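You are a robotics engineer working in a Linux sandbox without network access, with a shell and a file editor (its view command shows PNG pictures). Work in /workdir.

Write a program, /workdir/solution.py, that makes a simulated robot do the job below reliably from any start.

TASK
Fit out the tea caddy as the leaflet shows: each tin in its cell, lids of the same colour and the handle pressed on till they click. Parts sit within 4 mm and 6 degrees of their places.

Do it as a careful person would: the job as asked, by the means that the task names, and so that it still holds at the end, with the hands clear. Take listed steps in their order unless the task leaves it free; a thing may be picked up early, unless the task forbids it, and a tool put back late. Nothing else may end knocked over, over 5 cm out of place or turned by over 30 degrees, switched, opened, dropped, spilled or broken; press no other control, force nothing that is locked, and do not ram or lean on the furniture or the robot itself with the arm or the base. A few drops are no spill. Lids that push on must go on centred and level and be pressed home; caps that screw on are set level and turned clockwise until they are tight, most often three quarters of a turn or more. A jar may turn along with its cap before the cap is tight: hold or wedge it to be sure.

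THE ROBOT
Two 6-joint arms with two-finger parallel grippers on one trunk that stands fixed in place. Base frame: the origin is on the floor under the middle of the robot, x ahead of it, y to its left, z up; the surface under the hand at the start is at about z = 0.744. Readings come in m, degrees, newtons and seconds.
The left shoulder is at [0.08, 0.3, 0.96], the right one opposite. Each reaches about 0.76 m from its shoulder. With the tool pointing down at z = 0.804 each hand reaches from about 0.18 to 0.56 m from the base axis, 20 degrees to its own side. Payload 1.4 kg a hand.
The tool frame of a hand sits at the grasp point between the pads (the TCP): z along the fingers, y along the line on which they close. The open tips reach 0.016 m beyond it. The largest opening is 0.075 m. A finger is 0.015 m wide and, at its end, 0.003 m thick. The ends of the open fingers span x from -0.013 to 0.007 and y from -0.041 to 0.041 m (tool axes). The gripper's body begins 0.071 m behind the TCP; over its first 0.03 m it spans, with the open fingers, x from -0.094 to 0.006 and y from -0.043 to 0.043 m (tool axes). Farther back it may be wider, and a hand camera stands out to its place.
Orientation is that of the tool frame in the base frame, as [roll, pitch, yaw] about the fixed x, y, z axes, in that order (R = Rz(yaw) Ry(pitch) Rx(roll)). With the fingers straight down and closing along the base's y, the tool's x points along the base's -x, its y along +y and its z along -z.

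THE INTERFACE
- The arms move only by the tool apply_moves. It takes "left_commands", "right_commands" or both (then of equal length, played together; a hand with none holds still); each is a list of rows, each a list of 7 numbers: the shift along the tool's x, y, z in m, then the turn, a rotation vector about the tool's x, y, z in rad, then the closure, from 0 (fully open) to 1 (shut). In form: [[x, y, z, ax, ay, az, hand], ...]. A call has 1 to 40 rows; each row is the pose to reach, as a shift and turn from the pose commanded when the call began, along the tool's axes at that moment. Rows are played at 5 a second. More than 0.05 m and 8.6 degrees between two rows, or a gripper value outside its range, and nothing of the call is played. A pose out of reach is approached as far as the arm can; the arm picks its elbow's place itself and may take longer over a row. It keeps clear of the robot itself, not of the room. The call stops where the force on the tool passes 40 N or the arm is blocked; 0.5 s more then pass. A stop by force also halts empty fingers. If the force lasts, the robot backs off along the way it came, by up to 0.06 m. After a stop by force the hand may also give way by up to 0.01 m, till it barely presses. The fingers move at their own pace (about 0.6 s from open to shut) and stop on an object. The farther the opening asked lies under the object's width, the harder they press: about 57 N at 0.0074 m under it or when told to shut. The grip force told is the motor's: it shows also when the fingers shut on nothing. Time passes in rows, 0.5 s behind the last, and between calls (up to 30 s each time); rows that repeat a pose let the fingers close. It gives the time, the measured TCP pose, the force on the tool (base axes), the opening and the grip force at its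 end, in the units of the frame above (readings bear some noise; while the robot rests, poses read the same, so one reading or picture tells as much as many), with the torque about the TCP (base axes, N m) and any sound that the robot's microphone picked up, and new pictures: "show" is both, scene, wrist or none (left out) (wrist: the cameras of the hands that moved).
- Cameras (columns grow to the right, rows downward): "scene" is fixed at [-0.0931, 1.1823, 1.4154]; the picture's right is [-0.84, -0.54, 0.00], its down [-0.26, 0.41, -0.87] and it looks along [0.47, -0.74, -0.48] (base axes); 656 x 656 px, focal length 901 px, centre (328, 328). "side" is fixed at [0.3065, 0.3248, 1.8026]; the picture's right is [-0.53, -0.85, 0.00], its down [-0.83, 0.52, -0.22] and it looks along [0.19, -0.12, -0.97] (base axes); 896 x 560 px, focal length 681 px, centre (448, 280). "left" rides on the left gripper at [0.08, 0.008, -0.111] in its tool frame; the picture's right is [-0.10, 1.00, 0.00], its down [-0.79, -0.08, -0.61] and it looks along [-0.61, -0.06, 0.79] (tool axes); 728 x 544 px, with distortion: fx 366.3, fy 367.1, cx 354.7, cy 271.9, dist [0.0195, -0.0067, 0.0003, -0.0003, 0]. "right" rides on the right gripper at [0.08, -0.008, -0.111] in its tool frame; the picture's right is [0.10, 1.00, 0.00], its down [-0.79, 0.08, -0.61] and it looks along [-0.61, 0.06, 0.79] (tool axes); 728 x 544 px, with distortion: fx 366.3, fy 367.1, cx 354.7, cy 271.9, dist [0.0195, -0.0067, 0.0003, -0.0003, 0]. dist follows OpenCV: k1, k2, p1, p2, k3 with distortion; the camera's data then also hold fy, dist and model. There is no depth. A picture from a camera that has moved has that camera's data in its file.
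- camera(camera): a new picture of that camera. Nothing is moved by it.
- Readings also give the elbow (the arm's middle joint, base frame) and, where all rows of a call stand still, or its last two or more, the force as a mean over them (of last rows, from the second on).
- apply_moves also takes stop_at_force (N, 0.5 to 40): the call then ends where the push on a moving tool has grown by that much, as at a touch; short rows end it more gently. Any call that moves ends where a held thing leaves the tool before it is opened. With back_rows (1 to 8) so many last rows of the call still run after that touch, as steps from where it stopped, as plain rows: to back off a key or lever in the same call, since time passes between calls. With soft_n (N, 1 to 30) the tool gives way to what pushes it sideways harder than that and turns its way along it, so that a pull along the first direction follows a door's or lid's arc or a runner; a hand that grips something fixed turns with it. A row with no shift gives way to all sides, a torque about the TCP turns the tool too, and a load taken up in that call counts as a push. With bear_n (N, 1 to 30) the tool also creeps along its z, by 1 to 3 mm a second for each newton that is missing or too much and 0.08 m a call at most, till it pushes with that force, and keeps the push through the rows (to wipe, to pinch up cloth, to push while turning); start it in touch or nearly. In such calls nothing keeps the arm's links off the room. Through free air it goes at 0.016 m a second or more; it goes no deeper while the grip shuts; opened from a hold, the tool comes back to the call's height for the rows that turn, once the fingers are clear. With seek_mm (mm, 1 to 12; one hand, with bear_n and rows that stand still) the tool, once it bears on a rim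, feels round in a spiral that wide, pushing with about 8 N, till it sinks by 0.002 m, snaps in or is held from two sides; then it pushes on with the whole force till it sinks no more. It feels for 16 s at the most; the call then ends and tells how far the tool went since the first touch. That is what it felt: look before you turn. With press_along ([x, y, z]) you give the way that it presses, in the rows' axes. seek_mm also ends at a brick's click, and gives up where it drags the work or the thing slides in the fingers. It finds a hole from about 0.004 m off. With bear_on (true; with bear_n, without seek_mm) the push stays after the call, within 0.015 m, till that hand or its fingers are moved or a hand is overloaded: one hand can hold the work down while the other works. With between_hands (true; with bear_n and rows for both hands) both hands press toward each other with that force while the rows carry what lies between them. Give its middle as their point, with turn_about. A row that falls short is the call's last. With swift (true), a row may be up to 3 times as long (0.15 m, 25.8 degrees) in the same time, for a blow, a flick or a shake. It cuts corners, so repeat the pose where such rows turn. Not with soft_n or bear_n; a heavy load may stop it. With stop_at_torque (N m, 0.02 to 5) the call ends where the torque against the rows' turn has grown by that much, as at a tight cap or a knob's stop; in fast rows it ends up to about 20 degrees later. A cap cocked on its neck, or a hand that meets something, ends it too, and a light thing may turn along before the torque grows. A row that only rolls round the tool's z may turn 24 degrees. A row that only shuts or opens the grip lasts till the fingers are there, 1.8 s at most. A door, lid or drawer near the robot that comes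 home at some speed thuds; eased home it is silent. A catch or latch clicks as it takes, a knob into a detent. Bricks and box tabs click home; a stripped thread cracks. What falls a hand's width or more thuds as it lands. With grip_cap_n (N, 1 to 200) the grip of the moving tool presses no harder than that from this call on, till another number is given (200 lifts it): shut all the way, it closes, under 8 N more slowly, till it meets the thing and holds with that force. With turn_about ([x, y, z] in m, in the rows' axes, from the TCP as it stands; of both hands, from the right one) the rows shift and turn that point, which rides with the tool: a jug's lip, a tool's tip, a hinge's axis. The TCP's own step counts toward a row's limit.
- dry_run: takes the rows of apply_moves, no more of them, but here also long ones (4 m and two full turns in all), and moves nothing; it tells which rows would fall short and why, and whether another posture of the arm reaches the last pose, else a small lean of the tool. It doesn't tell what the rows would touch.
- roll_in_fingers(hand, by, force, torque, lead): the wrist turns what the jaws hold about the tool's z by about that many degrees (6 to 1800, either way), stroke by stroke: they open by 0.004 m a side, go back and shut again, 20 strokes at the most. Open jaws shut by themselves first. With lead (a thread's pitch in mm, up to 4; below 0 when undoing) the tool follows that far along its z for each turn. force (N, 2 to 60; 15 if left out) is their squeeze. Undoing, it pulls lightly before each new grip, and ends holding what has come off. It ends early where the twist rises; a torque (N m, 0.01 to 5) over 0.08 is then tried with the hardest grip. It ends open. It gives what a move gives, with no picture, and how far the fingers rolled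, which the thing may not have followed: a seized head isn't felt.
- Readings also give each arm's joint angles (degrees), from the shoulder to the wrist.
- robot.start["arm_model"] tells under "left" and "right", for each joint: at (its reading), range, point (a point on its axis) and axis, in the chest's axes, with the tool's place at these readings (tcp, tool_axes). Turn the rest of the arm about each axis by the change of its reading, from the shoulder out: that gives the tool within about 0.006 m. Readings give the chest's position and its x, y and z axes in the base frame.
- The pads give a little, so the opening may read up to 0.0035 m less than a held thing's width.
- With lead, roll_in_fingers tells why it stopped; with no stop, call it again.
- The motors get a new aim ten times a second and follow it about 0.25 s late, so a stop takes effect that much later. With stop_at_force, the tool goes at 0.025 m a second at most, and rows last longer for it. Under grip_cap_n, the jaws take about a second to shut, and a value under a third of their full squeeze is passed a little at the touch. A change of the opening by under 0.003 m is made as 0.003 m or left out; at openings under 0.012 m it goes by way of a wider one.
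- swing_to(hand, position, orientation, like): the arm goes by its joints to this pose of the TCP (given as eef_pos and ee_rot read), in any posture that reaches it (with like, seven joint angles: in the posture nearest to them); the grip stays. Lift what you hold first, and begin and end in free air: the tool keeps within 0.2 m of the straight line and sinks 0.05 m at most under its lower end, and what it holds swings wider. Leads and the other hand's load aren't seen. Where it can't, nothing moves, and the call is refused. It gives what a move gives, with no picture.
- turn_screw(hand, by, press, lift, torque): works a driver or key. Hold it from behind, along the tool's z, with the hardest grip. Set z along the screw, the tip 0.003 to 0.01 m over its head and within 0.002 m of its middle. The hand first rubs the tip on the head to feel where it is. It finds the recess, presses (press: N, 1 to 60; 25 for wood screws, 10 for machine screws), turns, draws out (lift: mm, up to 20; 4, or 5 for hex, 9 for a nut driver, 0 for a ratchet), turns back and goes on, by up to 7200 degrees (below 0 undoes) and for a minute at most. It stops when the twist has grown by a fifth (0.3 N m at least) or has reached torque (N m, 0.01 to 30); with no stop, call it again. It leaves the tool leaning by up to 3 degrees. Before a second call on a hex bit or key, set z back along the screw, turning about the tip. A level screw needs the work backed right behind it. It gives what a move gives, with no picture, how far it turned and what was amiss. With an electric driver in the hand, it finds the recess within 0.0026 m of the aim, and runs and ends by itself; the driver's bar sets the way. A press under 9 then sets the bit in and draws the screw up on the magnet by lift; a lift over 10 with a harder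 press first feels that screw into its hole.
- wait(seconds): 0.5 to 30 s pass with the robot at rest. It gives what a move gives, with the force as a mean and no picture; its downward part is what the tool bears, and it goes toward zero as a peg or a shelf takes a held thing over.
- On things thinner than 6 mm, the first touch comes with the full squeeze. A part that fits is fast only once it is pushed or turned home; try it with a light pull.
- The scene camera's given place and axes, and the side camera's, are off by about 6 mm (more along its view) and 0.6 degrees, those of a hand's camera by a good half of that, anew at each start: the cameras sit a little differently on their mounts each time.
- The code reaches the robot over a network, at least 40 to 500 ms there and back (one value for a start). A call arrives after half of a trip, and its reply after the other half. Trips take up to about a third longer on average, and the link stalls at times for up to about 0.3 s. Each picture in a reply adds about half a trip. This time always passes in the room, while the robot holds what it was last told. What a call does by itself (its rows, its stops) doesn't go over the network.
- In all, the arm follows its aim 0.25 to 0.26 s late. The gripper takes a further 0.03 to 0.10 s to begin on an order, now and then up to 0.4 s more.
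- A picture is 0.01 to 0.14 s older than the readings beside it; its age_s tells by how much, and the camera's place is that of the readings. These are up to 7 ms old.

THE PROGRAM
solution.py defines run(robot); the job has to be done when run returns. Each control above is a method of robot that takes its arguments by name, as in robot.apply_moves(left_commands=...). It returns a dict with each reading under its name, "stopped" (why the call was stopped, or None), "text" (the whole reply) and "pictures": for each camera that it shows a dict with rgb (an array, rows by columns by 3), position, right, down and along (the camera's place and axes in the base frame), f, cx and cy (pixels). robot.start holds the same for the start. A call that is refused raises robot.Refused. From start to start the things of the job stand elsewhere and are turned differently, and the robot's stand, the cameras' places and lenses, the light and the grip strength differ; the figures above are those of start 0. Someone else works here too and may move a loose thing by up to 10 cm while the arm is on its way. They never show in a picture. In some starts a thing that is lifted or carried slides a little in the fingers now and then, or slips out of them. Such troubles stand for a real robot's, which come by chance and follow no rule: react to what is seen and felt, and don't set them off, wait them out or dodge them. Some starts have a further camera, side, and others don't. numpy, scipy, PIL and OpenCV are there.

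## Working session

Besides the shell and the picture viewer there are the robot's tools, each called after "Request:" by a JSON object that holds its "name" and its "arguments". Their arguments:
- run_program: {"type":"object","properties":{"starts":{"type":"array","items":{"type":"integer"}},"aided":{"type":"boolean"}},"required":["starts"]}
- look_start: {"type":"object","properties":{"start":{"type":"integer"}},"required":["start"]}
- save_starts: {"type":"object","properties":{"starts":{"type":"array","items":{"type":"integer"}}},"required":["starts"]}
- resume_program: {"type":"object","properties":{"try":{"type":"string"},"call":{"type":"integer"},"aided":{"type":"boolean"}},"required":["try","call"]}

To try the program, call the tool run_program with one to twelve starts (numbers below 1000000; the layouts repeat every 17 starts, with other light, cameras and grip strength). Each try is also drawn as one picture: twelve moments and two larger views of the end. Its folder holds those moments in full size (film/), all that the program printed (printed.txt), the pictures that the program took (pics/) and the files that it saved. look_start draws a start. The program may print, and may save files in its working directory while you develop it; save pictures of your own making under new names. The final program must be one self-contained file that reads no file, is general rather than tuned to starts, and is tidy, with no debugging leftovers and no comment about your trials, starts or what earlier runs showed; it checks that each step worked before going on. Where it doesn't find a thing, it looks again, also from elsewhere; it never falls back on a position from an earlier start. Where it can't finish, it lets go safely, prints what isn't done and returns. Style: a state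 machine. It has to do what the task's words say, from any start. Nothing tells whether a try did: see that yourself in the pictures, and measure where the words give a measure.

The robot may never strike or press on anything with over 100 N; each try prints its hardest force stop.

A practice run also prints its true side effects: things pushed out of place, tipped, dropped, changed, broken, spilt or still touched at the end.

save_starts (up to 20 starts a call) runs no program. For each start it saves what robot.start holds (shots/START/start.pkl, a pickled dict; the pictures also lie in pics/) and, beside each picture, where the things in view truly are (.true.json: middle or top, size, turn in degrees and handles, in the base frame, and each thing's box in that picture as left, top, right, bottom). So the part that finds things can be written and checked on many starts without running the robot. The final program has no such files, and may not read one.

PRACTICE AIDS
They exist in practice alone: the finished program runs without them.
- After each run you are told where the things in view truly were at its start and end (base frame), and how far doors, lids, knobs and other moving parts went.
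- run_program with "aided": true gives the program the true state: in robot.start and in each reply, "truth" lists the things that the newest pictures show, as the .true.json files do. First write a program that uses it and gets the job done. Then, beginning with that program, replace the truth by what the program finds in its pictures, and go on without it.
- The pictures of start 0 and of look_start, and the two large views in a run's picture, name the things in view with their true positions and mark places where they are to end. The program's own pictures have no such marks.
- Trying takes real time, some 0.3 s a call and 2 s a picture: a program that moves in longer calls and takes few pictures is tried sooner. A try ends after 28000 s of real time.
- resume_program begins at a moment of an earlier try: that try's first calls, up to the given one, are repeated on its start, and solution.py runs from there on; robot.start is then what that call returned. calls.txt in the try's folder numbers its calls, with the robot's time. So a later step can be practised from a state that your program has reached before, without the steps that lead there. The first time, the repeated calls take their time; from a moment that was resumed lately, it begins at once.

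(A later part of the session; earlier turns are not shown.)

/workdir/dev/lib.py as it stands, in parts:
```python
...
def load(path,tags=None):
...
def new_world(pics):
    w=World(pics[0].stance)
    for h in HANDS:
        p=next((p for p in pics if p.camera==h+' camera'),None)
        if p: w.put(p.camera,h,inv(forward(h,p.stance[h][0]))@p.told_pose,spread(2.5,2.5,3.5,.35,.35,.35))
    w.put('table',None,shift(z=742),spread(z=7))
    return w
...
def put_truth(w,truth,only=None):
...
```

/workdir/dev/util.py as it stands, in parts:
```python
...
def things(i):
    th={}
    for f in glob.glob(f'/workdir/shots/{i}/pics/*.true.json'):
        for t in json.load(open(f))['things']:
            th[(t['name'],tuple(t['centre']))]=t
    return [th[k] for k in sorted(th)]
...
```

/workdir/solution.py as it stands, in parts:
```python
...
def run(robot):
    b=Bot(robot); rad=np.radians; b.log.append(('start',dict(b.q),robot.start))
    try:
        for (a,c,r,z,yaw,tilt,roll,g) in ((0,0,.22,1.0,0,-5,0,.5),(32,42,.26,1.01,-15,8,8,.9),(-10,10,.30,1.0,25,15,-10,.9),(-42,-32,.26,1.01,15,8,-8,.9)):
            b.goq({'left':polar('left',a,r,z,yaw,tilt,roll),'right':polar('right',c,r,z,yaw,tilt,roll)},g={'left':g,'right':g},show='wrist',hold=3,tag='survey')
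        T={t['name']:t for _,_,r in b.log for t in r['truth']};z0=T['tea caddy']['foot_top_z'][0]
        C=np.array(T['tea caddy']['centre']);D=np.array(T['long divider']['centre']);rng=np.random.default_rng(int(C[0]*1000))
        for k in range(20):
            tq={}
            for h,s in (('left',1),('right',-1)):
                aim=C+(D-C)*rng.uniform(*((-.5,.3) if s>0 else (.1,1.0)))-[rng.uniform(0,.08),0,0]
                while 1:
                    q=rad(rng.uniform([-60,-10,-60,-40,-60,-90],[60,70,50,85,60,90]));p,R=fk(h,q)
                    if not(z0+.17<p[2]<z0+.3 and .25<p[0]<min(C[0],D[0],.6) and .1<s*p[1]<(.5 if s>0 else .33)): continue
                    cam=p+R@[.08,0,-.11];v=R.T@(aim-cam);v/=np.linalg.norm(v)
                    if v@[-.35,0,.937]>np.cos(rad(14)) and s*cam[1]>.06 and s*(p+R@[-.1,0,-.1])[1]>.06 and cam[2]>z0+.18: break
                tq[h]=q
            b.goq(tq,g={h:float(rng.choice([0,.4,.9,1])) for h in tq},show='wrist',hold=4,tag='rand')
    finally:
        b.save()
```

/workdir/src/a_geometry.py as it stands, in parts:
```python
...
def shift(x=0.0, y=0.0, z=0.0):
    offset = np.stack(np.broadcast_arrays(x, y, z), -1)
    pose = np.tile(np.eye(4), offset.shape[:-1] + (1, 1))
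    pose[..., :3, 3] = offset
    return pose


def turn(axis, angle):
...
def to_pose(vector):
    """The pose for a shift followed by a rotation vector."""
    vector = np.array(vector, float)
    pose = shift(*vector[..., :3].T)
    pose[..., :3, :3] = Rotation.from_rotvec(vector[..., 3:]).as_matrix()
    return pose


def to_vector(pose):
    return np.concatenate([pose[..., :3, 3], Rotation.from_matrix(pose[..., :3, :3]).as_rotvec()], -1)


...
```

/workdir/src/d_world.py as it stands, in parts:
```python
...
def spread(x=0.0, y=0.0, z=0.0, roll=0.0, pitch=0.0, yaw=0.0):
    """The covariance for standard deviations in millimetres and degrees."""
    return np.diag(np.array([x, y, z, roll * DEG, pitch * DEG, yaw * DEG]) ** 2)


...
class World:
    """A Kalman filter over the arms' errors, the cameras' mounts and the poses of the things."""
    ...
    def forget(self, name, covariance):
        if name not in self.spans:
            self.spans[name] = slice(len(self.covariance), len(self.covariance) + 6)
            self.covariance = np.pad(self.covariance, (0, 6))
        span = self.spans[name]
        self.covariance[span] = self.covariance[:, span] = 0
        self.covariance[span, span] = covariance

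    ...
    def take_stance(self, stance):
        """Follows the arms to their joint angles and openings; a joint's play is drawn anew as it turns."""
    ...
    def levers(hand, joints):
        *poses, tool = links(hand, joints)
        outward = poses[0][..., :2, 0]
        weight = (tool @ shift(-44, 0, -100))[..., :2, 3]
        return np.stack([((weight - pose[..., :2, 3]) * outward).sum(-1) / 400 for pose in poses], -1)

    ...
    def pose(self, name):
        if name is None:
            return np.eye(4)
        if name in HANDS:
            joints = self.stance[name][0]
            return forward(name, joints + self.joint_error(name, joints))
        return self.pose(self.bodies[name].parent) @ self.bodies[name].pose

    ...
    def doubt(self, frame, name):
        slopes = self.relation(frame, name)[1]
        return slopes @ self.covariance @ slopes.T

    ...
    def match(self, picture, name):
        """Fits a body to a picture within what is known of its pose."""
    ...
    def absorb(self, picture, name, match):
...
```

Request:
{"name": "run_program", "arguments": {"starts": [9,18,20,22,23,27,29,33], "aided": true}}

```text
start 9: the program ran to its end; ended at 170 s after 24 calls; force stops 0; side effects: none; picture: runs/008_start9/film.png
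truly, at the start (base frame, m): tea caddy middle [0.532, 0.142, 0.768], turned -85.0 degrees; long divider middle [0.615, -0.157, 0.77], turned -94.0 degrees; short divider middle [0.535, -0.152, 0.77], turned -94.0 degrees; short divider middle [0.575, -0.155, 0.77], turned -94.0 degrees; green tea tin middle [0.657, 0.455, 0.782], turned 79.0 degrees; red tea tin middle [0.642, 0.352, 0.782], turned -136.0 degrees; yellow tea tin middle [0.397, 0.436, 0.782], turned -161.0 degrees; blue tea tin middle [0.461, 0.336, 0.782], turned -121.0 degrees; orange tea tin middle [0.362, 0.212, 0.782], turned -99.0 degrees; purple tea tin middle [0.706, 0.245, 0.782], turned 144.0 degrees; green tin lid middle [0.473, -0.024, 0.753], turned -21.0 degrees; red tin lid middle [0.381, 0.341, 0.753], turned -87.0 degrees; yellow tin lid middle [0.39, -0.049, 0.753], turned -98.0 degrees; blue tin lid middle [0.401, -0.21, 0.753], turned -92.0 degrees; orange tin lid middle [0.381, -0.13, 0.753], turned -61.0 degrees; purple tin lid middle [0.394, 0.092, 0.753], turned -21.0 degrees
truly, at the end (base frame, m): tea caddy middle [0.532, 0.142, 0.768], turned -85.0 degrees; long divider middle [0.615, -0.157, 0.77], turned -94.0 degrees; short divider middle [0.535, -0.152, 0.77], turned -94.0 degrees; short divider middle [0.575, -0.155, 0.77], turned -94.0 degrees; green tea tin middle [0.657, 0.455, 0.782], turned 79.0 degrees; red tea tin middle [0.642, 0.352, 0.782], turned -136.0 degrees; yellow tea tin middle [0.397, 0.436, 0.782], turned -161.0 degrees; blue tea tin middle [0.461, 0.336, 0.782], turned -121.0 degrees; orange tea tin middle [0.362, 0.212, 0.782], turned -99.0 degrees; purple tea tin middle [0.706, 0.245, 0.782], turned 144.0 degrees; green tin lid middle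 [0.473, -0.024, 0.753], turned -21.0 degrees; red tin lid middle [0.381, 0.341, 0.753], turned -87.0 degrees; yellow tin lid middle [0.39, -0.049, 0.753], turned -98.0 degrees; blue tin lid middle [0.401, -0.21, 0.753], turned -92.0 degrees; orange tin lid middle [0.381, -0.13, 0.753], turned -61.0 degrees; purple tin lid middle [0.394, 0.092, 0.753], turned -21.0 degrees

start 18: the program ran to its end; ended at 159 s after 24 calls; force stops 0; side effects: none; picture: runs/008_start18/film.png
truly, at the start (base frame, m): tea caddy middle [0.544, -0.06, 0.752], turned -126.0 degrees; long divider middle [0.415, -0.314, 0.754], turned -108.0 degrees; short divider middle [0.339, -0.289, 0.754], turned -108.0 degrees; short divider middle [0.377, -0.301, 0.754], turned -108.0 degrees; green tea tin middle [0.895, 0.063, 0.766], turned 106.0 degrees; red tea tin middle [0.571, 0.306, 0.766], turned 86.0 degrees; yellow tea tin middle [0.681, 0.065, 0.766], turned 14.0 degrees; blue tea tin middle [0.385, 0.021, 0.766], turned -119.0 degrees; orange tea tin middle [0.77, 0.172, 0.766], turned -164.0 degrees; purple tea tin middle [0.623, -0.156, 0.766], turned -7.0 degrees; green tin lid middle [0.381, -0.074, 0.737], turned 126.0 degrees; red tin lid middle [0.474, 0.065, 0.737], turned -21.0 degrees; yellow tin lid middle [0.283, -0.101, 0.737], turned -28.0 degrees; blue tin lid middle [0.205, -0.286, 0.737], turned -175.0 degrees; orange tin lid middle [0.221, -0.189, 0.737], turned -74.0 degrees; purple tin lid middle [0.566, 0.172, 0.737], turned 112.0 degrees
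truly, at the end (base frame, m): tea caddy middle [0.544, -0.06, 0.752], turned -126.0 degrees; long divider middle [0.415, -0.314, 0.754], turned -108.0 degrees; short divider middle [0.339, -0.289, 0.754], turned -108.0 degrees; short divider middle [0.377, -0.301, 0.754], turned -108.0 degrees; green tea tin middle [0.895, 0.063, 0.766], turned 106.0 degrees; red tea tin middle [0.571, 0.306, 0.766], turned 86.0 degrees; yellow tea tin middle [0.681, 0.065, 0.766], turned 14.0 degrees; blue tea tin middle [0.385, 0.021, 0.766], turned -119.0 degrees; orange tea tin middle [0.77, 0.172, 0.766], turned -164.0 degrees; purple tea tin middle [0.623, -0.156, 0.766], turned -7.0 degrees; green tin lid middle [0.381, -0.074, 0.737], turned 126.0 degrees; red tin lid middle [0.474, 0.065, 0.737], turned -21.0 degrees; yellow tin lid middle [0.283, -0.101, 0.737], turned -28.0 degrees; blue tin lid middle [0.205, -0.286, 0.737], turned -175.0 degrees; orange tin lid middle [0.221, -0.189, 0.737], turned -74.0 degrees; purple tin lid middle [0.566, 0.172, 0.737], turned 112.0 degrees

start 20: the program ran to its end; ended at 146 s after 24 calls; force stops 0; side effects: none; picture: runs/008_start20/film.png
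truly, at the start (base frame, m): tea caddy middle [0.598, 0.064, 0.767], turned 6.0 degrees; long divider middle [0.567, -0.155, 0.769], turned -67.0 degrees; short divider middle [0.493, -0.186, 0.769], turned -67.0 degrees; short divider middle [0.53, -0.171, 0.769], turned -67.0 degrees; green tea tin middle [0.48, 0.32, 0.78], turned -39.0 degrees; red tea tin middle [0.647, 0.189, 0.78], turned -82.0 degrees; yellow tea tin middle [0.391, 0.313, 0.78], turned 159.0 degrees; blue tea tin middle [0.499, 0.197, 0.78], turned 4.0 degrees; orange tea tin middle [0.658, 0.423, 0.78], turned 90.0 degrees; purple tea tin middle [0.562, 0.354, 0.78], turned 120.0 degrees; green tin lid middle [0.377, -0.117, 0.752], turned 79.0 degrees; red tin lid middle [0.443, 0.417, 0.752], turned -6.0 degrees; yellow tin lid middle [0.39, -0.217, 0.752], turned -23.0 degrees; blue tin lid middle [0.51, -0.362, 0.752], turned -70.0 degrees; orange tin lid middle [0.406, -0.313, 0.752], turned 77.0 degrees; purple tin lid middle [0.408, 0.088, 0.752], turned -73.0 degrees
truly, at the end (base frame, m): tea caddy middle [0.598, 0.064, 0.767], turned 6.0 degrees; long divider middle [0.567, -0.155, 0.769], turned -67.0 degrees; short divider middle [0.493, -0.186, 0.769], turned -67.0 degrees; short divider middle [0.53, -0.171, 0.769], turned -67.0 degrees; green tea tin middle [0.48, 0.32, 0.78], turned -39.0 degrees; red tea tin middle [0.647, 0.189, 0.78], turned -82.0 degrees; yellow tea tin middle [0.391, 0.313, 0.78], turned 159.0 degrees; blue tea tin middle [0.499, 0.197, 0.78], turned 4.0 degrees; orange tea tin middle [0.658, 0.423, 0.78], turned 90.0 degrees; purple tea tin middle [0.562, 0.354, 0.78], turned 120.0 degrees; green tin lid middle [0.377, -0.117, 0.752], turned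 79.0 degrees; red tin lid middle [0.443, 0.417, 0.752], turned -6.0 degrees; yellow tin lid middle [0.39, -0.217, 0.752], turned -23.0 degrees; blue tin lid middle [0.51, -0.362, 0.752], turned -70.0 degrees; orange tin lid middle [0.406, -0.313, 0.752], turned 77.0 degrees; purple tin lid middle [0.408, 0.088, 0.752], turned -73.0 degrees

start 22: the program ran to its end; ended at 173 s after 24 calls; force stops 0; side effects: none; picture: runs/008_start22/film.png
truly, at the start (base frame, m): tea caddy middle [0.465, 0.143, 0.758], turned -78.0 degrees; long divider middle [0.607, -0.085, 0.76], turned -88.0 degrees; short divider middle [0.527, -0.088, 0.76], turned -88.0 degrees; short divider middle [0.567, -0.087, 0.76], turned -88.0 degrees; green tea tin middle [0.281, 0.463, 0.771], turned -79.0 degrees; red tea tin middle [0.626, 0.22, 0.771], turned -108.0 degrees; yellow tea tin middle [0.508, 0.325, 0.771], turned 66.0 degrees; blue tea tin middle [0.635, 0.434, 0.771], turned -120.0 degrees; orange tea tin middle [0.353, 0.302, 0.771], turned 52.0 degrees; purple tea tin middle [0.519, 0.489, 0.771], turned -115.0 degrees; green tin lid middle [0.423, -0.032, 0.743], turned -137.0 degrees; red tin lid middle [0.219, 0.238, 0.743], turned -95.0 degrees; yellow tin lid middle [0.439, -0.172, 0.743], turned 114.0 degrees; blue tin lid middle [0.317, -0.013, 0.743], turned -158.0 degrees; orange tin lid middle [0.459, -0.28, 0.743], turned -19.0 degrees; purple tin lid middle [0.315, 0.174, 0.743], turned -156.0 degrees
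truly, at the end (base frame, m): tea caddy middle [0.465, 0.143, 0.758], turned -78.0 degrees; long divider middle [0.607, -0.085, 0.76], turned -88.0 degrees; short divider middle [0.527, -0.088, 0.76], turned -88.0 degrees; short divider middle [0.567, -0.087, 0.76], turned -88.0 degrees; green tea tin middle [0.281, 0.463, 0.771], turned -79.0 degrees; red tea tin middle [0.626, 0.22, 0.771], turned -108.0 degrees; yellow tea tin middle [0.508, 0.325, 0.771], turned 66.0 degrees; blue tea tin middle [0.635, 0.434, 0.771], turned -120.0 degrees; orange tea tin middle [0.353, 0.302, 0.771], turned 52.0 degrees; purple tea tin middle [0.519, 0.489, 0.771], turned -115.0 degrees; green tin lid middle [0.423, -0.032, 0.743], turned -137.0 degrees; red tin lid middle [0.219, 0.238, 0.743], turned -95.0 degrees; yellow tin lid middle [0.439, -0.172, 0.743], turned 114.0 degrees; blue tin lid middle [0.317, -0.013, 0.743], turned -158.0 degrees; orange tin lid middle [0.459, -0.28, 0.743], turned -19.0 degrees; purple tin lid middle [0.315, 0.174, 0.743], turned -156.0 degrees

start 23: the program ran to its end; ended at 177 s after 24 calls; force stops 0; side effects: none; picture: runs/008_start23/film.png
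truly, at the start (base frame, m): tea caddy middle [0.503, -0.001, 0.754], turned -92.0 degrees; long divider middle [0.559, -0.288, 0.756], turned -86.0 degrees; short divider middle [0.479, -0.293, 0.756], turned -86.0 degrees; short divider middle [0.519, -0.29, 0.756], turned -86.0 degrees; green tea tin middle [0.336, 0.335, 0.768], turned 132.0 degrees; red tea tin middle [0.518, 0.18, 0.768], turned -149.0 degrees; yellow tea tin middle [0.426, 0.212, 0.768], turned -85.0 degrees; blue tea tin middle [0.512, 0.381, 0.768], turned -80.0 degrees; orange tea tin middle [0.623, 0.277, 0.768], turned 144.0 degrees; purple tea tin middle [0.61, 0.184, 0.768], turned 125.0 degrees; green tin lid middle [0.37, -0.05, 0.739], turned 148.0 degrees; red tin lid middle [0.333, 0.059, 0.739], turned -41.0 degrees; yellow tin lid middle [0.395, -0.206, 0.739], turned 73.0 degrees; blue tin lid middle [0.735, -0.266, 0.739], turned 31.0 degrees; orange tin lid middle [0.309, -0.255, 0.739], turned -91.0 degrees; purple tin lid middle [0.307, -0.163, 0.739], turned 63.0 degrees
truly, at the end (base frame, m): tea caddy middle [0.503, -0.001, 0.754], turned -92.0 degrees; long divider middle [0.559, -0.288, 0.756], turned -86.0 degrees; short divider middle [0.479, -0.293, 0.756], turned -86.0 degrees; short divider middle [0.519, -0.29, 0.756], turned -86.0 degrees; green tea tin middle [0.336, 0.335, 0.768], turned 132.0 degrees; red tea tin middle [0.518, 0.18, 0.768], turned -149.0 degrees; yellow tea tin middle [0.426, 0.212, 0.768], turned -85.0 degrees; blue tea tin middle [0.512, 0.381, 0.768], turned -80.0 degrees; orange tea tin middle [0.623, 0.277, 0.768], turned 144.0 degrees; purple tea tin middle [0.61, 0.184, 0.768], turned 125.0 degrees; green tin lid middle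 [0.37, -0.05, 0.739], turned 148.0 degrees; red tin lid middle [0.333, 0.059, 0.739], turned -41.0 degrees; yellow tin lid middle [0.395, -0.206, 0.739], turned 73.0 degrees; blue tin lid middle [0.735, -0.266, 0.739], turned 31.0 degrees; orange tin lid middle [0.309, -0.255, 0.739], turned -91.0 degrees; purple tin lid middle [0.307, -0.163, 0.739], turned 63.0 degrees

start 27: the program ran to its end; ended at 169 s after 24 calls; force stops 0; side effects: none; picture: runs/008_start27/film.png
truly, at the start (base frame, m): tea caddy middle [0.528, 0.063, 0.754], turned -105.0 degrees; long divider middle [0.509, -0.202, 0.756], turned -101.0 degrees; short divider middle [0.43, -0.186, 0.756], turned -101.0 degrees; short divider middle [0.47, -0.194, 0.756], turned -101.0 degrees; green tea tin middle [0.431, 0.468, 0.767], turned 131.0 degrees; red tea tin middle [0.692, 0.175, 0.767], turned 7.0 degrees; yellow tea tin middle [0.483, 0.326, 0.767], turned 153.0 degrees; blue tea tin middle [0.655, 0.018, 0.767], turned 108.0 degrees; orange tea tin middle [0.62, 0.415, 0.767], turned 3.0 degrees; purple tea tin middle [0.41, 0.147, 0.767], turned 46.0 degrees; green tin lid middle [0.378, -0.039, 0.739], turned 5.0 degrees; red tin lid middle [0.307, 0.146, 0.739], turned 164.0 degrees; yellow tin lid middle [0.379, -0.348, 0.739], turned -146.0 degrees; blue tin lid middle [0.731, -0.193, 0.739], turned -36.0 degrees; orange tin lid middle [0.276, -0.165, 0.739], turned -81.0 degrees; purple tin lid middle [0.393, 0.328, 0.739], turned -61.0 degrees
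truly, at the end (base frame, m): tea caddy middle [0.528, 0.063, 0.754], turned -105.0 degrees; long divider middle [0.509, -0.202, 0.756], turned -101.0 degrees; short divider middle [0.43, -0.186, 0.756], turned -101.0 degrees; short divider middle [0.47, -0.194, 0.756], turned -101.0 degrees; green tea tin middle [0.431, 0.468, 0.767], turned 131.0 degrees; red tea tin middle [0.692, 0.175, 0.767], turned 7.0 degrees; yellow tea tin middle [0.483, 0.326, 0.767], turned 153.0 degrees; blue tea tin middle [0.655, 0.018, 0.767], turned 108.0 degrees; orange tea tin middle [0.62, 0.415, 0.767], turned 3.0 degrees; purple tea tin middle [0.41, 0.147, 0.767], turned 46.0 degrees; green tin lid middle [0.378, -0.039, 0.739], turned 5.0 degrees; red tin lid middle [0.307, 0.146, 0.739], turned 164.0 degrees; yellow tin lid middle [0.379, -0.348, 0.739], turned -146.0 degrees; blue tin lid middle [0.731, -0.193, 0.739], turned -36.0 degrees; orange tin lid middle [0.276, -0.165, 0.739], turned -81.0 degrees; purple tin lid middle [0.393, 0.328, 0.739], turned -61.0 degrees

start 29: the program ran to its end; ended at 158 s after 24 calls; force stops 0; side effects: none; picture: runs/008_start29/film.png
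truly, at the start (base frame, m): tea caddy middle [0.437, 0.13, 0.756], turned -81.0 degrees; long divider middle [0.564, -0.134, 0.758], turned -65.0 degrees; short divider middle [0.491, -0.168, 0.758], turned -65.0 degrees; short divider middle [0.528, -0.151, 0.758], turned -65.0 degrees; green tea tin middle [0.336, 0.377, 0.77], turned -107.0 degrees; red tea tin middle [0.423, 0.342, 0.77], turned 16.0 degrees; yellow tea tin middle [0.352, 0.295, 0.77], turned 161.0 degrees; blue tea tin middle [0.593, 0.174, 0.77], turned -87.0 degrees; orange tea tin middle [0.253, 0.318, 0.77], turned 62.0 degrees; purple tea tin middle [0.527, 0.31, 0.77], turned 166.0 degrees; green tin lid middle [0.319, 0.039, 0.741], turned 116.0 degrees; red tin lid middle [0.229, 0.217, 0.741], turned -133.0 degrees; yellow tin lid middle [0.287, 0.131, 0.741], turned -61.0 degrees; blue tin lid middle [0.344, -0.231, 0.741], turned -12.0 degrees; orange tin lid middle [0.386, -0.083, 0.741], turned -163.0 degrees; purple tin lid middle [0.287, -0.105, 0.741], turned 180.0 degrees
truly, at the end (base frame, m): tea caddy middle [0.437, 0.13, 0.756], turned -81.0 degrees; long divider middle [0.564, -0.134, 0.758], turned -65.0 degrees; short divider middle [0.491, -0.168, 0.758], turned -65.0 degrees; short divider middle [0.528, -0.151, 0.758], turned -65.0 degrees; green tea tin middle [0.336, 0.377, 0.77], turned -107.0 degrees; red tea tin middle [0.423, 0.342, 0.77], turned 16.0 degrees; yellow tea tin middle [0.352, 0.295, 0.77], turned 161.0 degrees; blue tea tin middle [0.593, 0.174, 0.77], turned -87.0 degrees; orange tea tin middle [0.253, 0.318, 0.77], turned 62.0 degrees; purple tea tin middle [0.527, 0.31, 0.77], turned 166.0 degrees; green tin lid middle [0.319, 0.039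, 0.741], turned 116.0 degrees; red tin lid middle [0.229, 0.217, 0.741], turned -133.0 degrees; yellow tin lid middle [0.287, 0.131, 0.741], turned -61.0 degrees; blue tin lid middle [0.344, -0.231, 0.741], turned -12.0 degrees; orange tin lid middle [0.386, -0.083, 0.741], turned -163.0 degrees; purple tin lid middle [0.287, -0.105, 0.741], turned 180.0 degrees

start 33: the program ran to its end; ended at 154 s after 24 calls; force stops 0; side effects: none; picture: runs/008_start33/film.png
truly, at the start (base frame, m): tea caddy middle [0.529, 0.007, 0.754], turned 89.0 degrees; long divider middle [0.507, -0.235, 0.756], turned -100.0 degrees; short divider middle [0.429, -0.221, 0.756], turned -100.0 degrees; short divider middle [0.468, -0.228, 0.756], turned -100.0 degrees; green tea tin middle [0.632, 0.293, 0.767], turned -26.0 degrees; red tea tin middle [0.442, 0.346, 0.767], turned 94.0 degrees; yellow tea tin middle [0.459, 0.265, 0.767], turned -13.0 degrees; blue tea tin middle [0.758, 0.318, 0.767], turned -97.0 degrees; orange tea tin middle [0.659, 0.008, 0.767], turned -160.0 degrees; purple tea tin middle [0.718, 0.12, 0.767], turned -73.0 degrees; green tin lid middle [0.367, -0.124, 0.739], turned 75.0 degrees; red tin lid middle [0.466, 0.177, 0.739], turned 157.0 degrees; yellow tin lid middle [0.665, -0.11, 0.739], turned 134.0 degrees; blue tin lid middle [0.317, -0.224, 0.739], turned 169.0 degrees; orange tin lid middle [0.389, -0.385, 0.739], turned -58.0 degrees; purple tin lid middle [0.409, 0.094, 0.739], turned 13.0 degrees
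truly, at the end (base frame, m): tea caddy middle [0.529, 0.007, 0.754], turned 89.0 degrees; long divider middle [0.507, -0.235, 0.756], turned -100.0 degrees; short divider middle [0.429, -0.221, 0.756], turned -100.0 degrees; short divider middle [0.468, -0.228, 0.756], turned -100.0 degrees; green tea tin middle [0.632, 0.293, 0.767], turned -26.0 degrees; red tea tin middle [0.442, 0.346, 0.767], turned 94.0 degrees; yellow tea tin middle [0.459, 0.265, 0.767], turned -13.0 degrees; blue tea tin middle [0.758, 0.318, 0.767], turned -97.0 degrees; orange tea tin middle [0.659, 0.008, 0.767], turned -160.0 degrees; purple tea tin middle [0.718, 0.12, 0.767], turned -73.0 degrees; green tin lid middle [0.367, -0.124, 0.739], turned 75.0 degrees; red tin lid middle [0.466, 0.177, 0.739], turned 157.0 degrees; yellow tin lid middle [0.665, -0.11, 0.739], turned 134.0 degrees; blue tin lid middle [0.317, -0.224, 0.739], turned 169.0 degrees; orange tin lid middle [0.389, -0.385, 0.739], turned -58.0 degrees; purple tin lid middle [0.409, 0.094, 0.739], turned 13.0 degrees
```

Request:
{"name": "save_starts", "arguments": {"starts": [17,18,19,20,21,22,23,24,25,26,27,28,29,30,31,32,33,34,35,36]}}

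```text
shots/17: start.pkl, pics/000_scene.true.json, pics/000_right.true.json, pics/000_left.true.json, pics/000_side.true.json
shots/18: start.pkl, pics/000_scene.true.json, pics/000_right.true.json, pics/000_left.true.json, pics/000_side.true.json
shots/19: start.pkl, pics/000_scene.true.json, pics/000_right.true.json, pics/000_left.true.json, pics/000_side.true.json
shots/20: start.pkl, pics/000_scene.true.json, pics/000_right.true.json, pics/000_left.true.json, pics/000_side.true.json
shots/21: start.pkl, pics/000_scene.true.json, pics/000_right.true.json, pics/000_left.true.json, pics/000_side.true.json
shots/22: start.pkl, pics/000_scene.true.json, pics/000_right.true.json, pics/000_left.true.json, pics/000_side.true.json
shots/23: start.pkl, pics/000_scene.true.json, pics/000_right.true.json, pics/000_left.true.json, pics/000_side.true.json
shots/24: start.pkl, pics/000_scene.true.json, pics/000_right.true.json, pics/000_left.true.json, pics/000_side.true.json
shots/25: start.pkl, pics/000_scene.true.json, pics/000_right.true.json, pics/000_left.true.json, pics/000_side.true.json
shots/26: start.pkl, pics/000_scene.true.json, pics/000_right.true.json, pics/000_left.true.json, pics/000_side.true.json
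shots/27: start.pkl, pics/000_scene.true.json, pics/000_right.true.json, pics/000_left.true.json, pics/000_side.true.json
shots/28: start.pkl, pics/000_scene.true.json, pics/000_right.true.json, pics/000_left.true.json, pics/000_side.true.json
shots/29: start.pkl, pics/000_scene.true.json, pics/000_right.true.json, pics/000_left.true.json, pics/000_side.true.json
shots/30: start.pkl, pics/000_scene.true.json, pics/000_right.true.json, pics/000_left.true.json, pics/000_side.true.json
shots/31: start.pkl, pics/000_scene.true.json, pics/000_right.true.json, pics/000_left.true.json, pics/000_side.true.json
shots/32: start.pkl, pics/000_scene.true.json, pics/000_right.true.json, pics/000_left.true.json, pics/000_side.true.json
shots/33: start.pkl, pics/000_scene.true.json, pics/000_right.true.json, pics/000_left.true.json, pics/000_side.true.json
shots/34: start.pkl, pics/000_scene.true.json, pics/000_right.true.json, pics/000_left.true.json, pics/000_side.true.json
shots/35: start.pkl, pics/000_scene.true.json, pics/000_right.true.json, pics/000_left.true.json, pics/000_side.true.json
shots/36: start.pkl, pics/000_scene.true.json, pics/000_right.true.json, pics/000_left.true.json, pics/000_side.true.json
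```

Request:
{"name": "save_starts", "arguments": {"starts": [37,38,39,40,41,42,43,44,45,46,47,48,49,50,51,52,53,54,55,56]}}

```text
shots/37: start.pkl, pics/000_scene.true.json, pics/000_right.true.json, pics/000_left.true.json, pics/000_side.true.json
shots/38: start.pkl, pics/000_scene.true.json, pics/000_right.true.json, pics/000_left.true.json, pics/000_side.true.json
shots/39: start.pkl, pics/000_scene.true.json, pics/000_right.true.json, pics/000_left.true.json, pics/000_side.true.json
shots/40: start.pkl, pics/000_scene.true.json, pics/000_right.true.json, pics/000_left.true.json, pics/000_side.true.json
shots/41: start.pkl, pics/000_scene.true.json, pics/000_right.true.json, pics/000_left.true.json, pics/000_side.true.json
shots/42: start.pkl, pics/000_scene.true.json, pics/000_right.true.json, pics/000_left.true.json, pics/000_side.true.json
shots/43: start.pkl, pics/000_scene.true.json, pics/000_right.true.json, pics/000_left.true.json, pics/000_side.true.json
shots/44: start.pkl, pics/000_scene.true.json, pics/000_right.true.json, pics/000_left.true.json, pics/000_side.true.json
shots/45: start.pkl, pics/000_scene.true.json, pics/000_right.true.json, pics/000_left.true.json, pics/000_side.true.json
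shots/46: start.pkl, pics/000_scene.true.json, pics/000_right.true.json, pics/000_left.true.json, pics/000_side.true.json
shots/47: start.pkl, pics/000_scene.true.json, pics/000_right.true.json, pics/000_left.true.json, pics/000_side.true.json
shots/48: start.pkl, pics/000_scene.true.json, pics/000_right.true.json, pics/000_left.true.json, pics/000_side.true.json
shots/49: start.pkl, pics/000_scene.true.json, pics/000_right.true.json, pics/000_left.true.json, pics/000_side.true.json
shots/50: start.pkl, pics/000_scene.true.json, pics/000_right.true.json, pics/000_left.true.json, pics/000_side.true.json
shots/51: start.pkl, pics/000_scene.true.json, pics/000_right.true.json, pics/000_left.true.json, pics/000_side.true.json
shots/52: start.pkl, pics/000_scene.true.json, pics/000_right.true.json, pics/000_left.true.json, pics/000_side.true.json
shots/53: start.pkl, pics/000_scene.true.json, pics/000_right.true.json, pics/000_left.true.json, pics/000_side.true.json
shots/54: start.pkl, pics/000_scene.true.json, pics/000_right.true.json, pics/000_left.true.json, pics/000_side.true.json
shots/55: start.pkl, pics/000_scene.true.json, pics/000_right.true.json, pics/000_left.true.json, pics/000_side.true.json
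shots/56: start.pkl, pics/000_scene.true.json, pics/000_right.true.json, pics/000_left.true.json, pics/000_side.true.json
```

Request:
{"name": "save_starts", "arguments": {"starts": [57,58,59,60,61,62,63,64,65,66,67,68,69,70,71,72,73,74,75,76]}}

```text
shots/57: start.pkl, pics/000_scene.true.json, pics/000_right.true.json, pics/000_left.true.json, pics/000_side.true.json
shots/58: start.pkl, pics/000_scene.true.json, pics/000_right.true.json, pics/000_left.true.json, pics/000_side.true.json
shots/59: start.pkl, pics/000_scene.true.json, pics/000_right.true.json, pics/000_left.true.json, pics/000_side.true.json
shots/60: start.pkl, pics/000_scene.true.json, pics/000_right.true.json, pics/000_left.true.json, pics/000_side.true.json
shots/61: start.pkl, pics/000_scene.true.json, pics/000_right.true.json, pics/000_left.true.json, pics/000_side.true.json
shots/62: start.pkl, pics/000_scene.true.json, pics/000_right.true.json, pics/000_left.true.json, pics/000_side.true.json
shots/63: start.pkl, pics/000_scene.true.json, pics/000_right.true.json, pics/000_left.true.json, pics/000_side.true.json
shots/64: start.pkl, pics/000_scene.true.json, pics/000_right.true.json, pics/000_left.true.json, pics/000_side.true.json
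shots/65: start.pkl, pics/000_scene.true.json, pics/000_right.true.json, pics/000_left.true.json, pics/000_side.true.json
shots/66: start.pkl, pics/000_scene.true.json, pics/000_right.true.json, pics/000_left.true.json, pics/000_side.true.json
shots/67: start.pkl, pics/000_scene.true.json, pics/000_right.true.json, pics/000_left.true.json, pics/000_side.true.json
shots/68: start.pkl, pics/000_scene.true.json, pics/000_right.true.json, pics/000_left.true.json, pics/000_side.true.json
shots/69: start.pkl, pics/000_scene.true.json, pics/000_right.true.json, pics/000_left.true.json, pics/000_side.true.json
shots/70: start.pkl, pics/000_scene.true.json, pics/000_right.true.json, pics/000_left.true.json, pics/000_side.true.json
shots/71: start.pkl, pics/000_scene.true.json, pics/000_right.true.json, pics/000_left.true.json, pics/000_side.true.json
shots/72: start.pkl, pics/000_scene.true.json, pics/000_right.true.json, pics/000_left.true.json, pics/000_side.true.json
shots/73: start.pkl, pics/000_scene.true.json, pics/000_right.true.json, pics/000_left.true.json, pics/000_side.true.json
shots/74: start.pkl, pics/000_scene.true.json, pics/000_right.true.json, pics/000_left.true.json, pics/000_side.true.json
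shots/75: start.pkl, pics/000_scene.true.json, pics/000_right.true.json, pics/000_left.true.json, pics/000_side.true.json
shots/76: start.pkl, pics/000_scene.true.json, pics/000_right.true.json, pics/000_left.true.json, pics/000_side.true.json
```

Request:
{"name": "save_starts", "arguments": {"starts": [77,78,79,80,81,82,83,84,85,86,87,88,89,90,91,92,93,94,95,96]}}

```text
shots/77: start.pkl, pics/000_scene.true.json, pics/000_right.true.json, pics/000_left.true.json, pics/000_side.true.json
shots/78: start.pkl, pics/000_scene.true.json, pics/000_right.true.json, pics/000_left.true.json, pics/000_side.true.json
shots/79: start.pkl, pics/000_scene.true.json, pics/000_right.true.json, pics/000_left.true.json, pics/000_side.true.json
shots/80: start.pkl, pics/000_scene.true.json, pics/000_right.true.json, pics/000_left.true.json, pics/000_side.true.json
shots/81: start.pkl, pics/000_scene.true.json, pics/000_right.true.json, pics/000_left.true.json, pics/000_side.true.json
shots/82: start.pkl, pics/000_scene.true.json, pics/000_right.true.json, pics/000_left.true.json, pics/000_side.true.json
shots/83: start.pkl, pics/000_scene.true.json, pics/000_right.true.json, pics/000_left.true.json, pics/000_side.true.json
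shots/84: start.pkl, pics/000_scene.true.json, pics/000_right.true.json, pics/000_left.true.json, pics/000_side.true.json
shots/85: start.pkl, pics/000_scene.true.json, pics/000_right.true.json, pics/000_left.true.json, pics/000_side.true.json
shots/86: start.pkl, pics/000_scene.true.json, pics/000_right.true.json, pics/000_left.true.json, pics/000_side.true.json
shots/87: start.pkl, pics/000_scene.true.json, pics/000_right.true.json, pics/000_left.true.json, pics/000_side.true.json
shots/88: start.pkl, pics/000_scene.true.json, pics/000_right.true.json, pics/000_left.true.json, pics/000_side.true.json
shots/89: start.pkl, pics/000_scene.true.json, pics/000_right.true.json, pics/000_left.true.json, pics/000_side.true.json
shots/90: start.pkl, pics/000_scene.true.json, pics/000_right.true.json, pics/000_left.true.json, pics/000_side.true.json
shots/91: start.pkl, pics/000_scene.true.json, pics/000_right.true.json, pics/000_left.true.json, pics/000_side.true.json
shots/92: start.pkl, pics/000_scene.true.json, pics/000_right.true.json, pics/000_left.true.json, pics/000_side.true.json
shots/93: start.pkl, pics/000_scene.true.json, pics/000_right.true.json, pics/000_left.true.json, pics/000_side.true.json
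shots/94: start.pkl, pics/000_scene.true.json, pics/000_right.true.json, pics/000_left.true.json, pics/000_side.true.json
shots/95: start.pkl, pics/000_scene.true.json, pics/000_right.true.json, pics/000_left.true.json, pics/000_side.true.json
shots/96: start.pkl, pics/000_scene.true.json, pics/000_right.true.json, pics/000_left.true.json, pics/000_side.true.json
```

```bash
cd /workdir && df -h . | tail -1 && cat > /tmp/d.py <<'E'
import sys; sys.path.insert(0,'/workdir/dev')
from lib import *
R=[]
for i in range(97):
    T=things(i);d=lambda t:min(norm(np.array(t['centre'][:2])*1e3-SHOULDER[h][:2]) for h in HANDS)
    c=[t for t in T if t['name']=='tea caddy'][0];l=[t for t in T if t['name']=='long divider']
    def plane(t,h):
        a=t['yaw']*DEG;v=np.array(t['centre'][:2])*1e3-SHOULDER[h][:2];return abs(v@[-np.sin(a),np.cos(a)])
    R.append([max(d(t) for t in T if 'tea tin' in t['name']),max(d(t) for t in T if 'tin lid' in t['name']),d(c),norm(np.array(c['centre'][:2])*1e3-SHOULDER['right'][:2]),d(l[0]) if l else np.nan,plane(l[0],'right') if l else np.nan,min(d(t) for t in T if ' tin' in t['name'])])
R=np.array(R)
for k,n in enumerate(['tin','lid','caddy','caddyR','LD','LDplane','nearest']):
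    o=np.argsort(-np.nan_to_num(R[:,k])*(1 if k<6 else -1))[:16];print(n,np.nanpercentile(R[:,k],[10,30,50,70,90]).round(),' '.join(f'{i}:{R[i,k]:.0f}' for i in o))
E
python3 /tmp/d.py
```

```text
/dev/vda        252G  3.7G   78G   5% /
tin [556. 604. 630. 679. 753.] 35:975 52:963 86:963 18:868 49:801 45:767 62:767 11:767 56:753 39:753 73:753 5:753 90:753 1:740 69:716 44:701
lid [439. 497. 568. 636. 725.] 10:747 44:747 61:747 78:747 95:747 64:744 47:744 30:744 6:726 40:726 74:725 81:696 13:696 27:679 91:676 23:676
caddy [443. 488. 534. 566. 611.] 14:678 31:678 48:678 65:678 82:678 35:668 19:630 2:630 87:630 39:611 5:611 90:611 73:611 56:611 70:610 52:592
caddyR [556. 590. 611. 652. 802.] 14:813 31:813 48:813 65:813 82:813 69:810 1:806 32:802 66:802 15:802 83:802 79:702 28:702 96:702 35:696 34:674
LD [452. 527. 549. 597. 682.] 70:737 2:722 19:722 87:721 56:692 90:692 5:692 39:692 73:692 53:682 36:682 38:663 55:663 4:663 21:663 72:663
LDplane [412. 486. 543. 608. 674.] 5:692 39:692 56:692 73:692 90:692 2:691 19:691 87:690 36:682 53:682 1:669 70:669 55:648 38:648 21:647 4:647
nearest [193. 253. 285. 322. 331.] 11:127 45:127 62:127 18:146 22:171 49:176 63:188 29:188 15:193 32:193 83:193 66:193 4:202 21:202 55:202 38:202
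```

```bash
cd /workdir && cat > /tmp/t2.py <<'E'
import sys; sys.path.insert(0,'/workdir/dev')
import lib,copy
from lib import *
lib.JOINT_PLAY[:]=np.eye(6)*(1.0*DEG)**2
out={}
for st in map(int,sys.argv[1:]):
    pics,truth=load(f'runs/008_start{st}',('survey','rand'))
    w=new_world(pics);put_truth(w,truth);z=np.mean([t['foot_top_z'][0] for t in truth if ' tin' in t['name']])*1e3
    w.put('table',None,shift(z=z),spread())
    for p in pics[:8]:
        w.take_stance(p.stance);n=p.camera.split()[0]+' gripper';m=w.match(p,n)
        if m.score>.65: w.absorb(p,n,m)
    names=['caddy']+[n for n in w.bodies if n[-3:] in('tin','lid')][::-1]
    def go(w,p):
        c=0
        for n in names:
            m=w.match(p,n)
            if m.score>(.75 if n=='caddy' else .58) and m.share>.4 and m.surprise<25 and (n=='caddy' or c or p.k>4): w.absorb(p,n,m);c+=3 if n=='caddy' else 1
        return c
    for p in [pics[i] for i in (5,4,3,2,7,6,1,0)]+pics[8:]:
        w.take_stance(p.stance);p.c=go(w,p);p.cam=w.pose(p.camera);p.__dict__.pop('light',0);p.__dict__.pop('slopes',0)
    mount={h:w.bodies[h+' camera'].pose for h in HANDS}
    for n in names: w.forget(n,spread(.2,.2))
    res=[]
    for p in pics:
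        v=copy.deepcopy(w);v.take_stance(p.stance);h=p.camera.split()[0]
        v.put(p.camera,None,p.cam,spread(3,3,3,.5,.5,.5));v.put(h+' gripper',p.camera,inv(mount[h]),spread());c=go(v,p)
        res.append(dict(k=p.k,h=h,c=c,q=p.stance[h][0],cam=v.pose(p.camera),cov=v.doubt(None,p.camera),mount=mount[h]));p.__dict__.pop('light',0);p.__dict__.pop('slopes',0)
    print(st,[r['c'] for r in res])
    pickle.dump((res,{n:w.pose(n) for n in names}),open(f'/tmp/cams{st}.pkl','wb'))
E
export OMP_NUM_THREADS=1 OPENBLAS_NUM_THREADS=1; (python3 /tmp/t2.py 9 18 20 22 & python3 /tmp/t2.py 23 27 29 33; wait)
```

```text
23 [9, 7, 0, 7, 8, 7, 7, 10, 8, 9, 1, 6, 1, 8, 8, 11, 4, 9, 9, 11, 4, 7, 7, 9, 6, 11, 5, 7, 9, 13, 7, 10, 4, 10, 9, 7, 6, 5, 5, 8, 3, 11, 9, 9, 6, 7, 5, 10]
27 [7, 10, 0, 9, 9, 9, 6, 12, 6, 8, 8, 10, 5, 7, 3, 11, 8, 7, 7, 10, 6, 7, 9, 10, 6, 8, 5, 8, 5, 9, 5, 9, 6, 10, 6, 8, 6, 9, 10, 9, 7, 9, 2, 8, 10, 8, 5, 7]
29 [7, 12, 11, 8, 10, 6, 0, 11, 1, 10, 5, 12, 3, 10, 7, 5, 7, 5, 9, 8, 3, 11, 10, 11, 6, 11, 10, 11, 5, 8, 3, 7, 8, 8, 9, 9, 6, 10, 9, 6, 7, 13, 6, 9, 5, 8, 5, 11]
33 [10, 8, 0, 10, 6, 7, 6, 11, 7, 9, 9, 8, 6, 6, 7, 9, 5, 10, 7, 10, 1, 7, 7, 9, 8, 12, 6, 11, 6, 9, 6, 6, 6, 7, 3, 8, 8, 7, 2, 8, 8, 10, 5, 10, 10, 6, 9, 9]
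9 [8, 0, 10, 9, 12, 7, 0, 13, 9, 10, 8, 9, 5, 6, 12, 9, 8, 10, 5, 10, 2, 5, 7, 9, 8, 12, 6, 6, 11, 8, 6, 7, 9, 10, 7, 7, 9, 7, 10, 9, 1, 12, 7, 9, 3, 9, 9, 11]
18 [9, 8, 0, 8, 9, 0, 5, 10, 8, 7, 4, 8, 4, 7, 7, 13, 8, 13, 5, 8, 7, 8, 9, 11, 0, 8, 9, 13, 6, 12, 2, 9, 7, 8, 9, 10, 8, 7, 9, 7, 9, 7, 8, 7, 9, 8, 6, 11]
20 [7, 8, 0, 10, 0, 9, 0, 12, 9, 8, 7, 10, 6, 13, 8, 7, 7, 11, 5, 9, 6, 10, 6, 11, 4, 6, 10, 14, 8, 10, 10, 10, 5, 9, 8, 9, 5, 9, 8, 10, 5, 8, 6, 8, 10, 6, 6, 6]
22 [8, 10, 11, 8, 12, 7, 0, 12, 7, 8, 10, 10, 4, 6, 10, 9, 9, 9, 10, 4, 9, 9, 8, 6, 7, 9, 9, 10, 8, 9, 9, 8, 7, 7, 6, 8, 13, 11, 6, 10, 12, 10, 10, 7, 9, 8, 3, 7]
```

```bash
cd /workdir && cat > /tmp/t3.py <<'E'
import sys; sys.path.insert(0,'/workdir/dev')
from lib import *
# params: 6 joints x 6 frame errors (before joint rotation), gain 6, sag 6, lash 6, mount 6, sin/cos 12
S6=np.r_[1,1,1,DEG,DEG,DEG]
def model(h,Q,D,mount,th,play=0):
    lev=World.levers(h,Q);q=Q+DEG*(th[36:42]*Q+th[42:48]*lev+th[48:54]*D+th[60:66]*np.sin(2*Q)+th[66:72]*np.cos(2*Q)+play)
    pose=shift(*SHOULDER[h])
    for k,(o,a,s) in enumerate(JOINTS): pose=pose@shift(*o)@to_pose(th[6*k:6*k+6]*S6)@turn(a,s*q[:,k])
    return pose@FLANGE@mount@to_pose(th[54:60]*S6)
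sig=np.r_[np.tile([2,2,2,.5,.5,.5],6),[.3]*6,[.3]*6,[.1]*6,[.5,.5,.5,.1,.1,.1],[.2]*12];sig[:3]=6;sig[[5,10,16,22,29,33]]=2
pl=np.ones(6)*.15
arms=[]
for st in (9,18,20,22,23,27,29,33):
    res,_=pickle.load(open(f'/tmp/cams{st}.pkl','rb'))
    for h in HANDS:
        R=[r for r in res if r['h']==h];R.sort(key=lambda r:r['k']);Q=np.array([r['q'] for r in R]);D=np.clip(np.diff(Q,axis=0,prepend=Q[:1])/DEG*2,-1,1)
        ok=np.array([r['c']>=6 for r in R]);ok[0]=False
        arms.append(dict(st=st,h=h,Q=Q[ok],D=D[ok],C=np.array([r['cam'] for r in R])[ok],V=np.array([r['cov'] for r in R])[ok],m=R[0]['mount'],th=np.zeros(72)))
for outer in range(4):
    for a in arms:
        f=lambda th,play=0:to_vector(inv(a['C'])@model(a['h'],a['Q'],a['D'],a['m'],th,play))
        r=f(a['th']);a['J']=np.stack([(f(a['th']+e*.01)-r)/.01 for e in np.eye(72)],-1);a['Jp']=np.stack([(f(a['th'],e*.01)-r)/.01 for e in np.eye(6)],-1);a['y']=a['J']@a['th']-r
        a.setdefault('w',np.ones(len(r)))
    for it in range(60 if outer else 1):
        s2=[];p2=[]
        for a in arms:
            W=inv(a['V']*2+(a['Jp']*pl**2)@a['Jp'].transpose(0,2,1));Ww=W*a['w'][:,None,None]
            P=inv(np.einsum('nij,nik->jk',a['J'],Ww@a['J'])+np.diag(sig**-2.));a['th']=P@np.einsum('nij,nik,nk->j',a['J'],Ww,a['y']);a['sd']=np.sqrt(np.diag(P))
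            e=a['y']-a['J']@a['th'];a['chi']=np.einsum('ni,nij,nj->n',e,W,e)
            if outer: a['w']=np.minimum(1,(15/a['chi'])**2)
            s2.append((a['th']**2,1-np.diag(P)/sig**2))
            G=a['Jp'].transpose(0,2,1)@W;u=(G@e[...,None])[...,0]*pl**2;GJ=G@a['J']
            gam=pl**2*(np.einsum('nii->ni',G@a['Jp'])-np.einsum('nij,jk,nik->ni',GJ,P,GJ,optimize=True));k=a['w']>.5;p2.append(((u[k]**2).sum(0),gam[k].sum(0)))
        if outer:
            s2=np.sum(s2,0);sig=np.sqrt((s2[0]+1e-6)/(s2[1]+1e-3));p2=np.sum(p2,0);pl=np.sqrt(p2[0]/p2[1])
print('sigma');print(sig.reshape(-1,6));print('play',pl)
for a in arms: print(a['st'],a['h'][0],a['th'][:6],a['th'][[10,16,22,29,33]],a['th'][48:54],(a['w']<.5).sum(),len(a['w']))
E
python3 /tmp/t3.py
```

```text
sigma
[[10.66  2.46  1.78  0.2   0.9   0.47]
 [ 0.02  0.01  0.69  0.01  0.16  0.02]
 [ 0.02  0.01  0.88  0.    0.34  0.01]
 [ 0.48  0.01  0.02  0.    2.43  0.  ]
 [ 0.02  0.01  0.63  0.08  0.02  0.31]
 [ 0.02  0.01  0.61  1.8   0.08  1.56]
 [ 0.01  0.01  0.01  0.04  0.14  0.01]
 [ 0.01  0.58  0.01  2.21  0.15  0.14]
 [ 0.18  0.06  0.02  0.06  0.06  0.07]
 [ 0.01  0.58  0.41  0.15  0.01  0.05]
 [ 0.03  0.01  0.01  0.06  0.25  0.01]
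 [ 0.03  0.07  0.01  0.01  0.    0.  ]]
play [0.   0.   0.03 0.06 0.03 0.  ]
9 l [-0.75 -2.22 -0.51 -0.11 -0.77  0.17] [-0.05  0.1   0.07  0.02  1.82] [-0.19 -0.07 -0.02 -0.02 -0.06 -0.07] 1 22
9 r [-20.9   -1.59   1.71  -0.12  -0.77   0.16] [ 0.09 -0.12 -4.82  0.01  1.31] [-0.17 -0.03 -0.03 -0.07 -0.05 -0.07] 1 17
18 l [14.1   4.87 -2.46 -0.55 -0.55  0.72] [ 0.07  0.47  3.46 -0.09 -1.88] [-0.2  -0.07 -0.   -0.01 -0.05 -0.06] 0 22
18 r [ 7.41 -2.59 -0.57 -0.05 -0.74  0.37] [ 0.07  0.15  1.62 -0.02  1.76] [-0.17 -0.05 -0.02 -0.06 -0.07 -0.07] 0 16
20 l [ 0.39  0.01 -1.14 -0.05 -1.17 -0.45] [ 0.1   0.19  0.67  0.04 -3.05] [-0.17 -0.06 -0.03 -0.05 -0.04 -0.08] 0 23
20 r [ 8.77  0.08 -1.    0.01 -0.62  0.57] [ 0.03  0.23  1.94 -0.06 -0.91] [-0.2  -0.07 -0.   -0.   -0.05 -0.07] 0 15
22 l [ 0.46 -1.2  -0.08 -0.1  -0.87 -0.18] [ 0.1  -0.04  0.41  0.04  0.47] [-0.17 -0.05 -0.   -0.07 -0.05 -0.07] 0 22
22 r [-2.98 -1.31  1.65 -0.07 -0.75  0.03] [ 0.06  0.58 -1.03  0.   -0.79] [-0.17 -0.06 -0.01 -0.04 -0.05 -0.08] 0 20
23 l [ 0.27  3.25 -3.24  0.05 -0.93  0.61] [-0.03 -0.18  0.64 -0.11 -2.44] [-0.2  -0.05 -0.03 -0.07 -0.07 -0.07] 0 22
23 r [ 6.33  0.44 -0.57  0.08 -1.07  0.36] [ 0.13  0.35  1.18 -0.04 -2.1 ] [-0.18 -0.04 -0.01 -0.06 -0.04 -0.07] 0 13
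27 l [ 2.92  3.08 -0.8   0.16 -1.38  0.76] [ 0.03  0.42  0.91 -0.12  2.6 ] [-0.19 -0.09 -0.02 -0.09 -0.07 -0.07] 1 23
27 r [22.8   1.7  -2.94  0.25 -0.94 -0.08] [ 0.09  0.34  5.46 -0.02 -1.31] [-0.18 -0.08 -0.   -0.04 -0.06 -0.05] 1 15
29 l [-1.    3.13 -0.61  0.15 -1.36  0.13] [ 0.18  0.38 -0.19 -0.05 -2.62] [-0.19 -0.04 -0.02 -0.1  -0.08 -0.06] 1 21
29 r [-11.18  -3.36   0.8   -0.17  -0.14  -0.79] [-0.03 -0.23 -2.49  0.1  -0.31] [-0.18 -0.01 -0.03 -0.04 -0.07 -0.07] 0 14
33 l [-18.54   0.65   0.52   0.19  -0.46  -0.2 ] [-0.02 -0.44 -3.45 -0.   -1.34] [-0.19 -0.03 -0.01 -0.05 -0.07 -0.06] 0 23
33 r [ 0.18 -3.02 -1.12 -0.26 -0.94 -0.71] [ 0.07 -0.06  0.32  0.11 -1.28] [-0.19 -0.04  0.02 -0.06 -0.07 -0.07] 0 17
```

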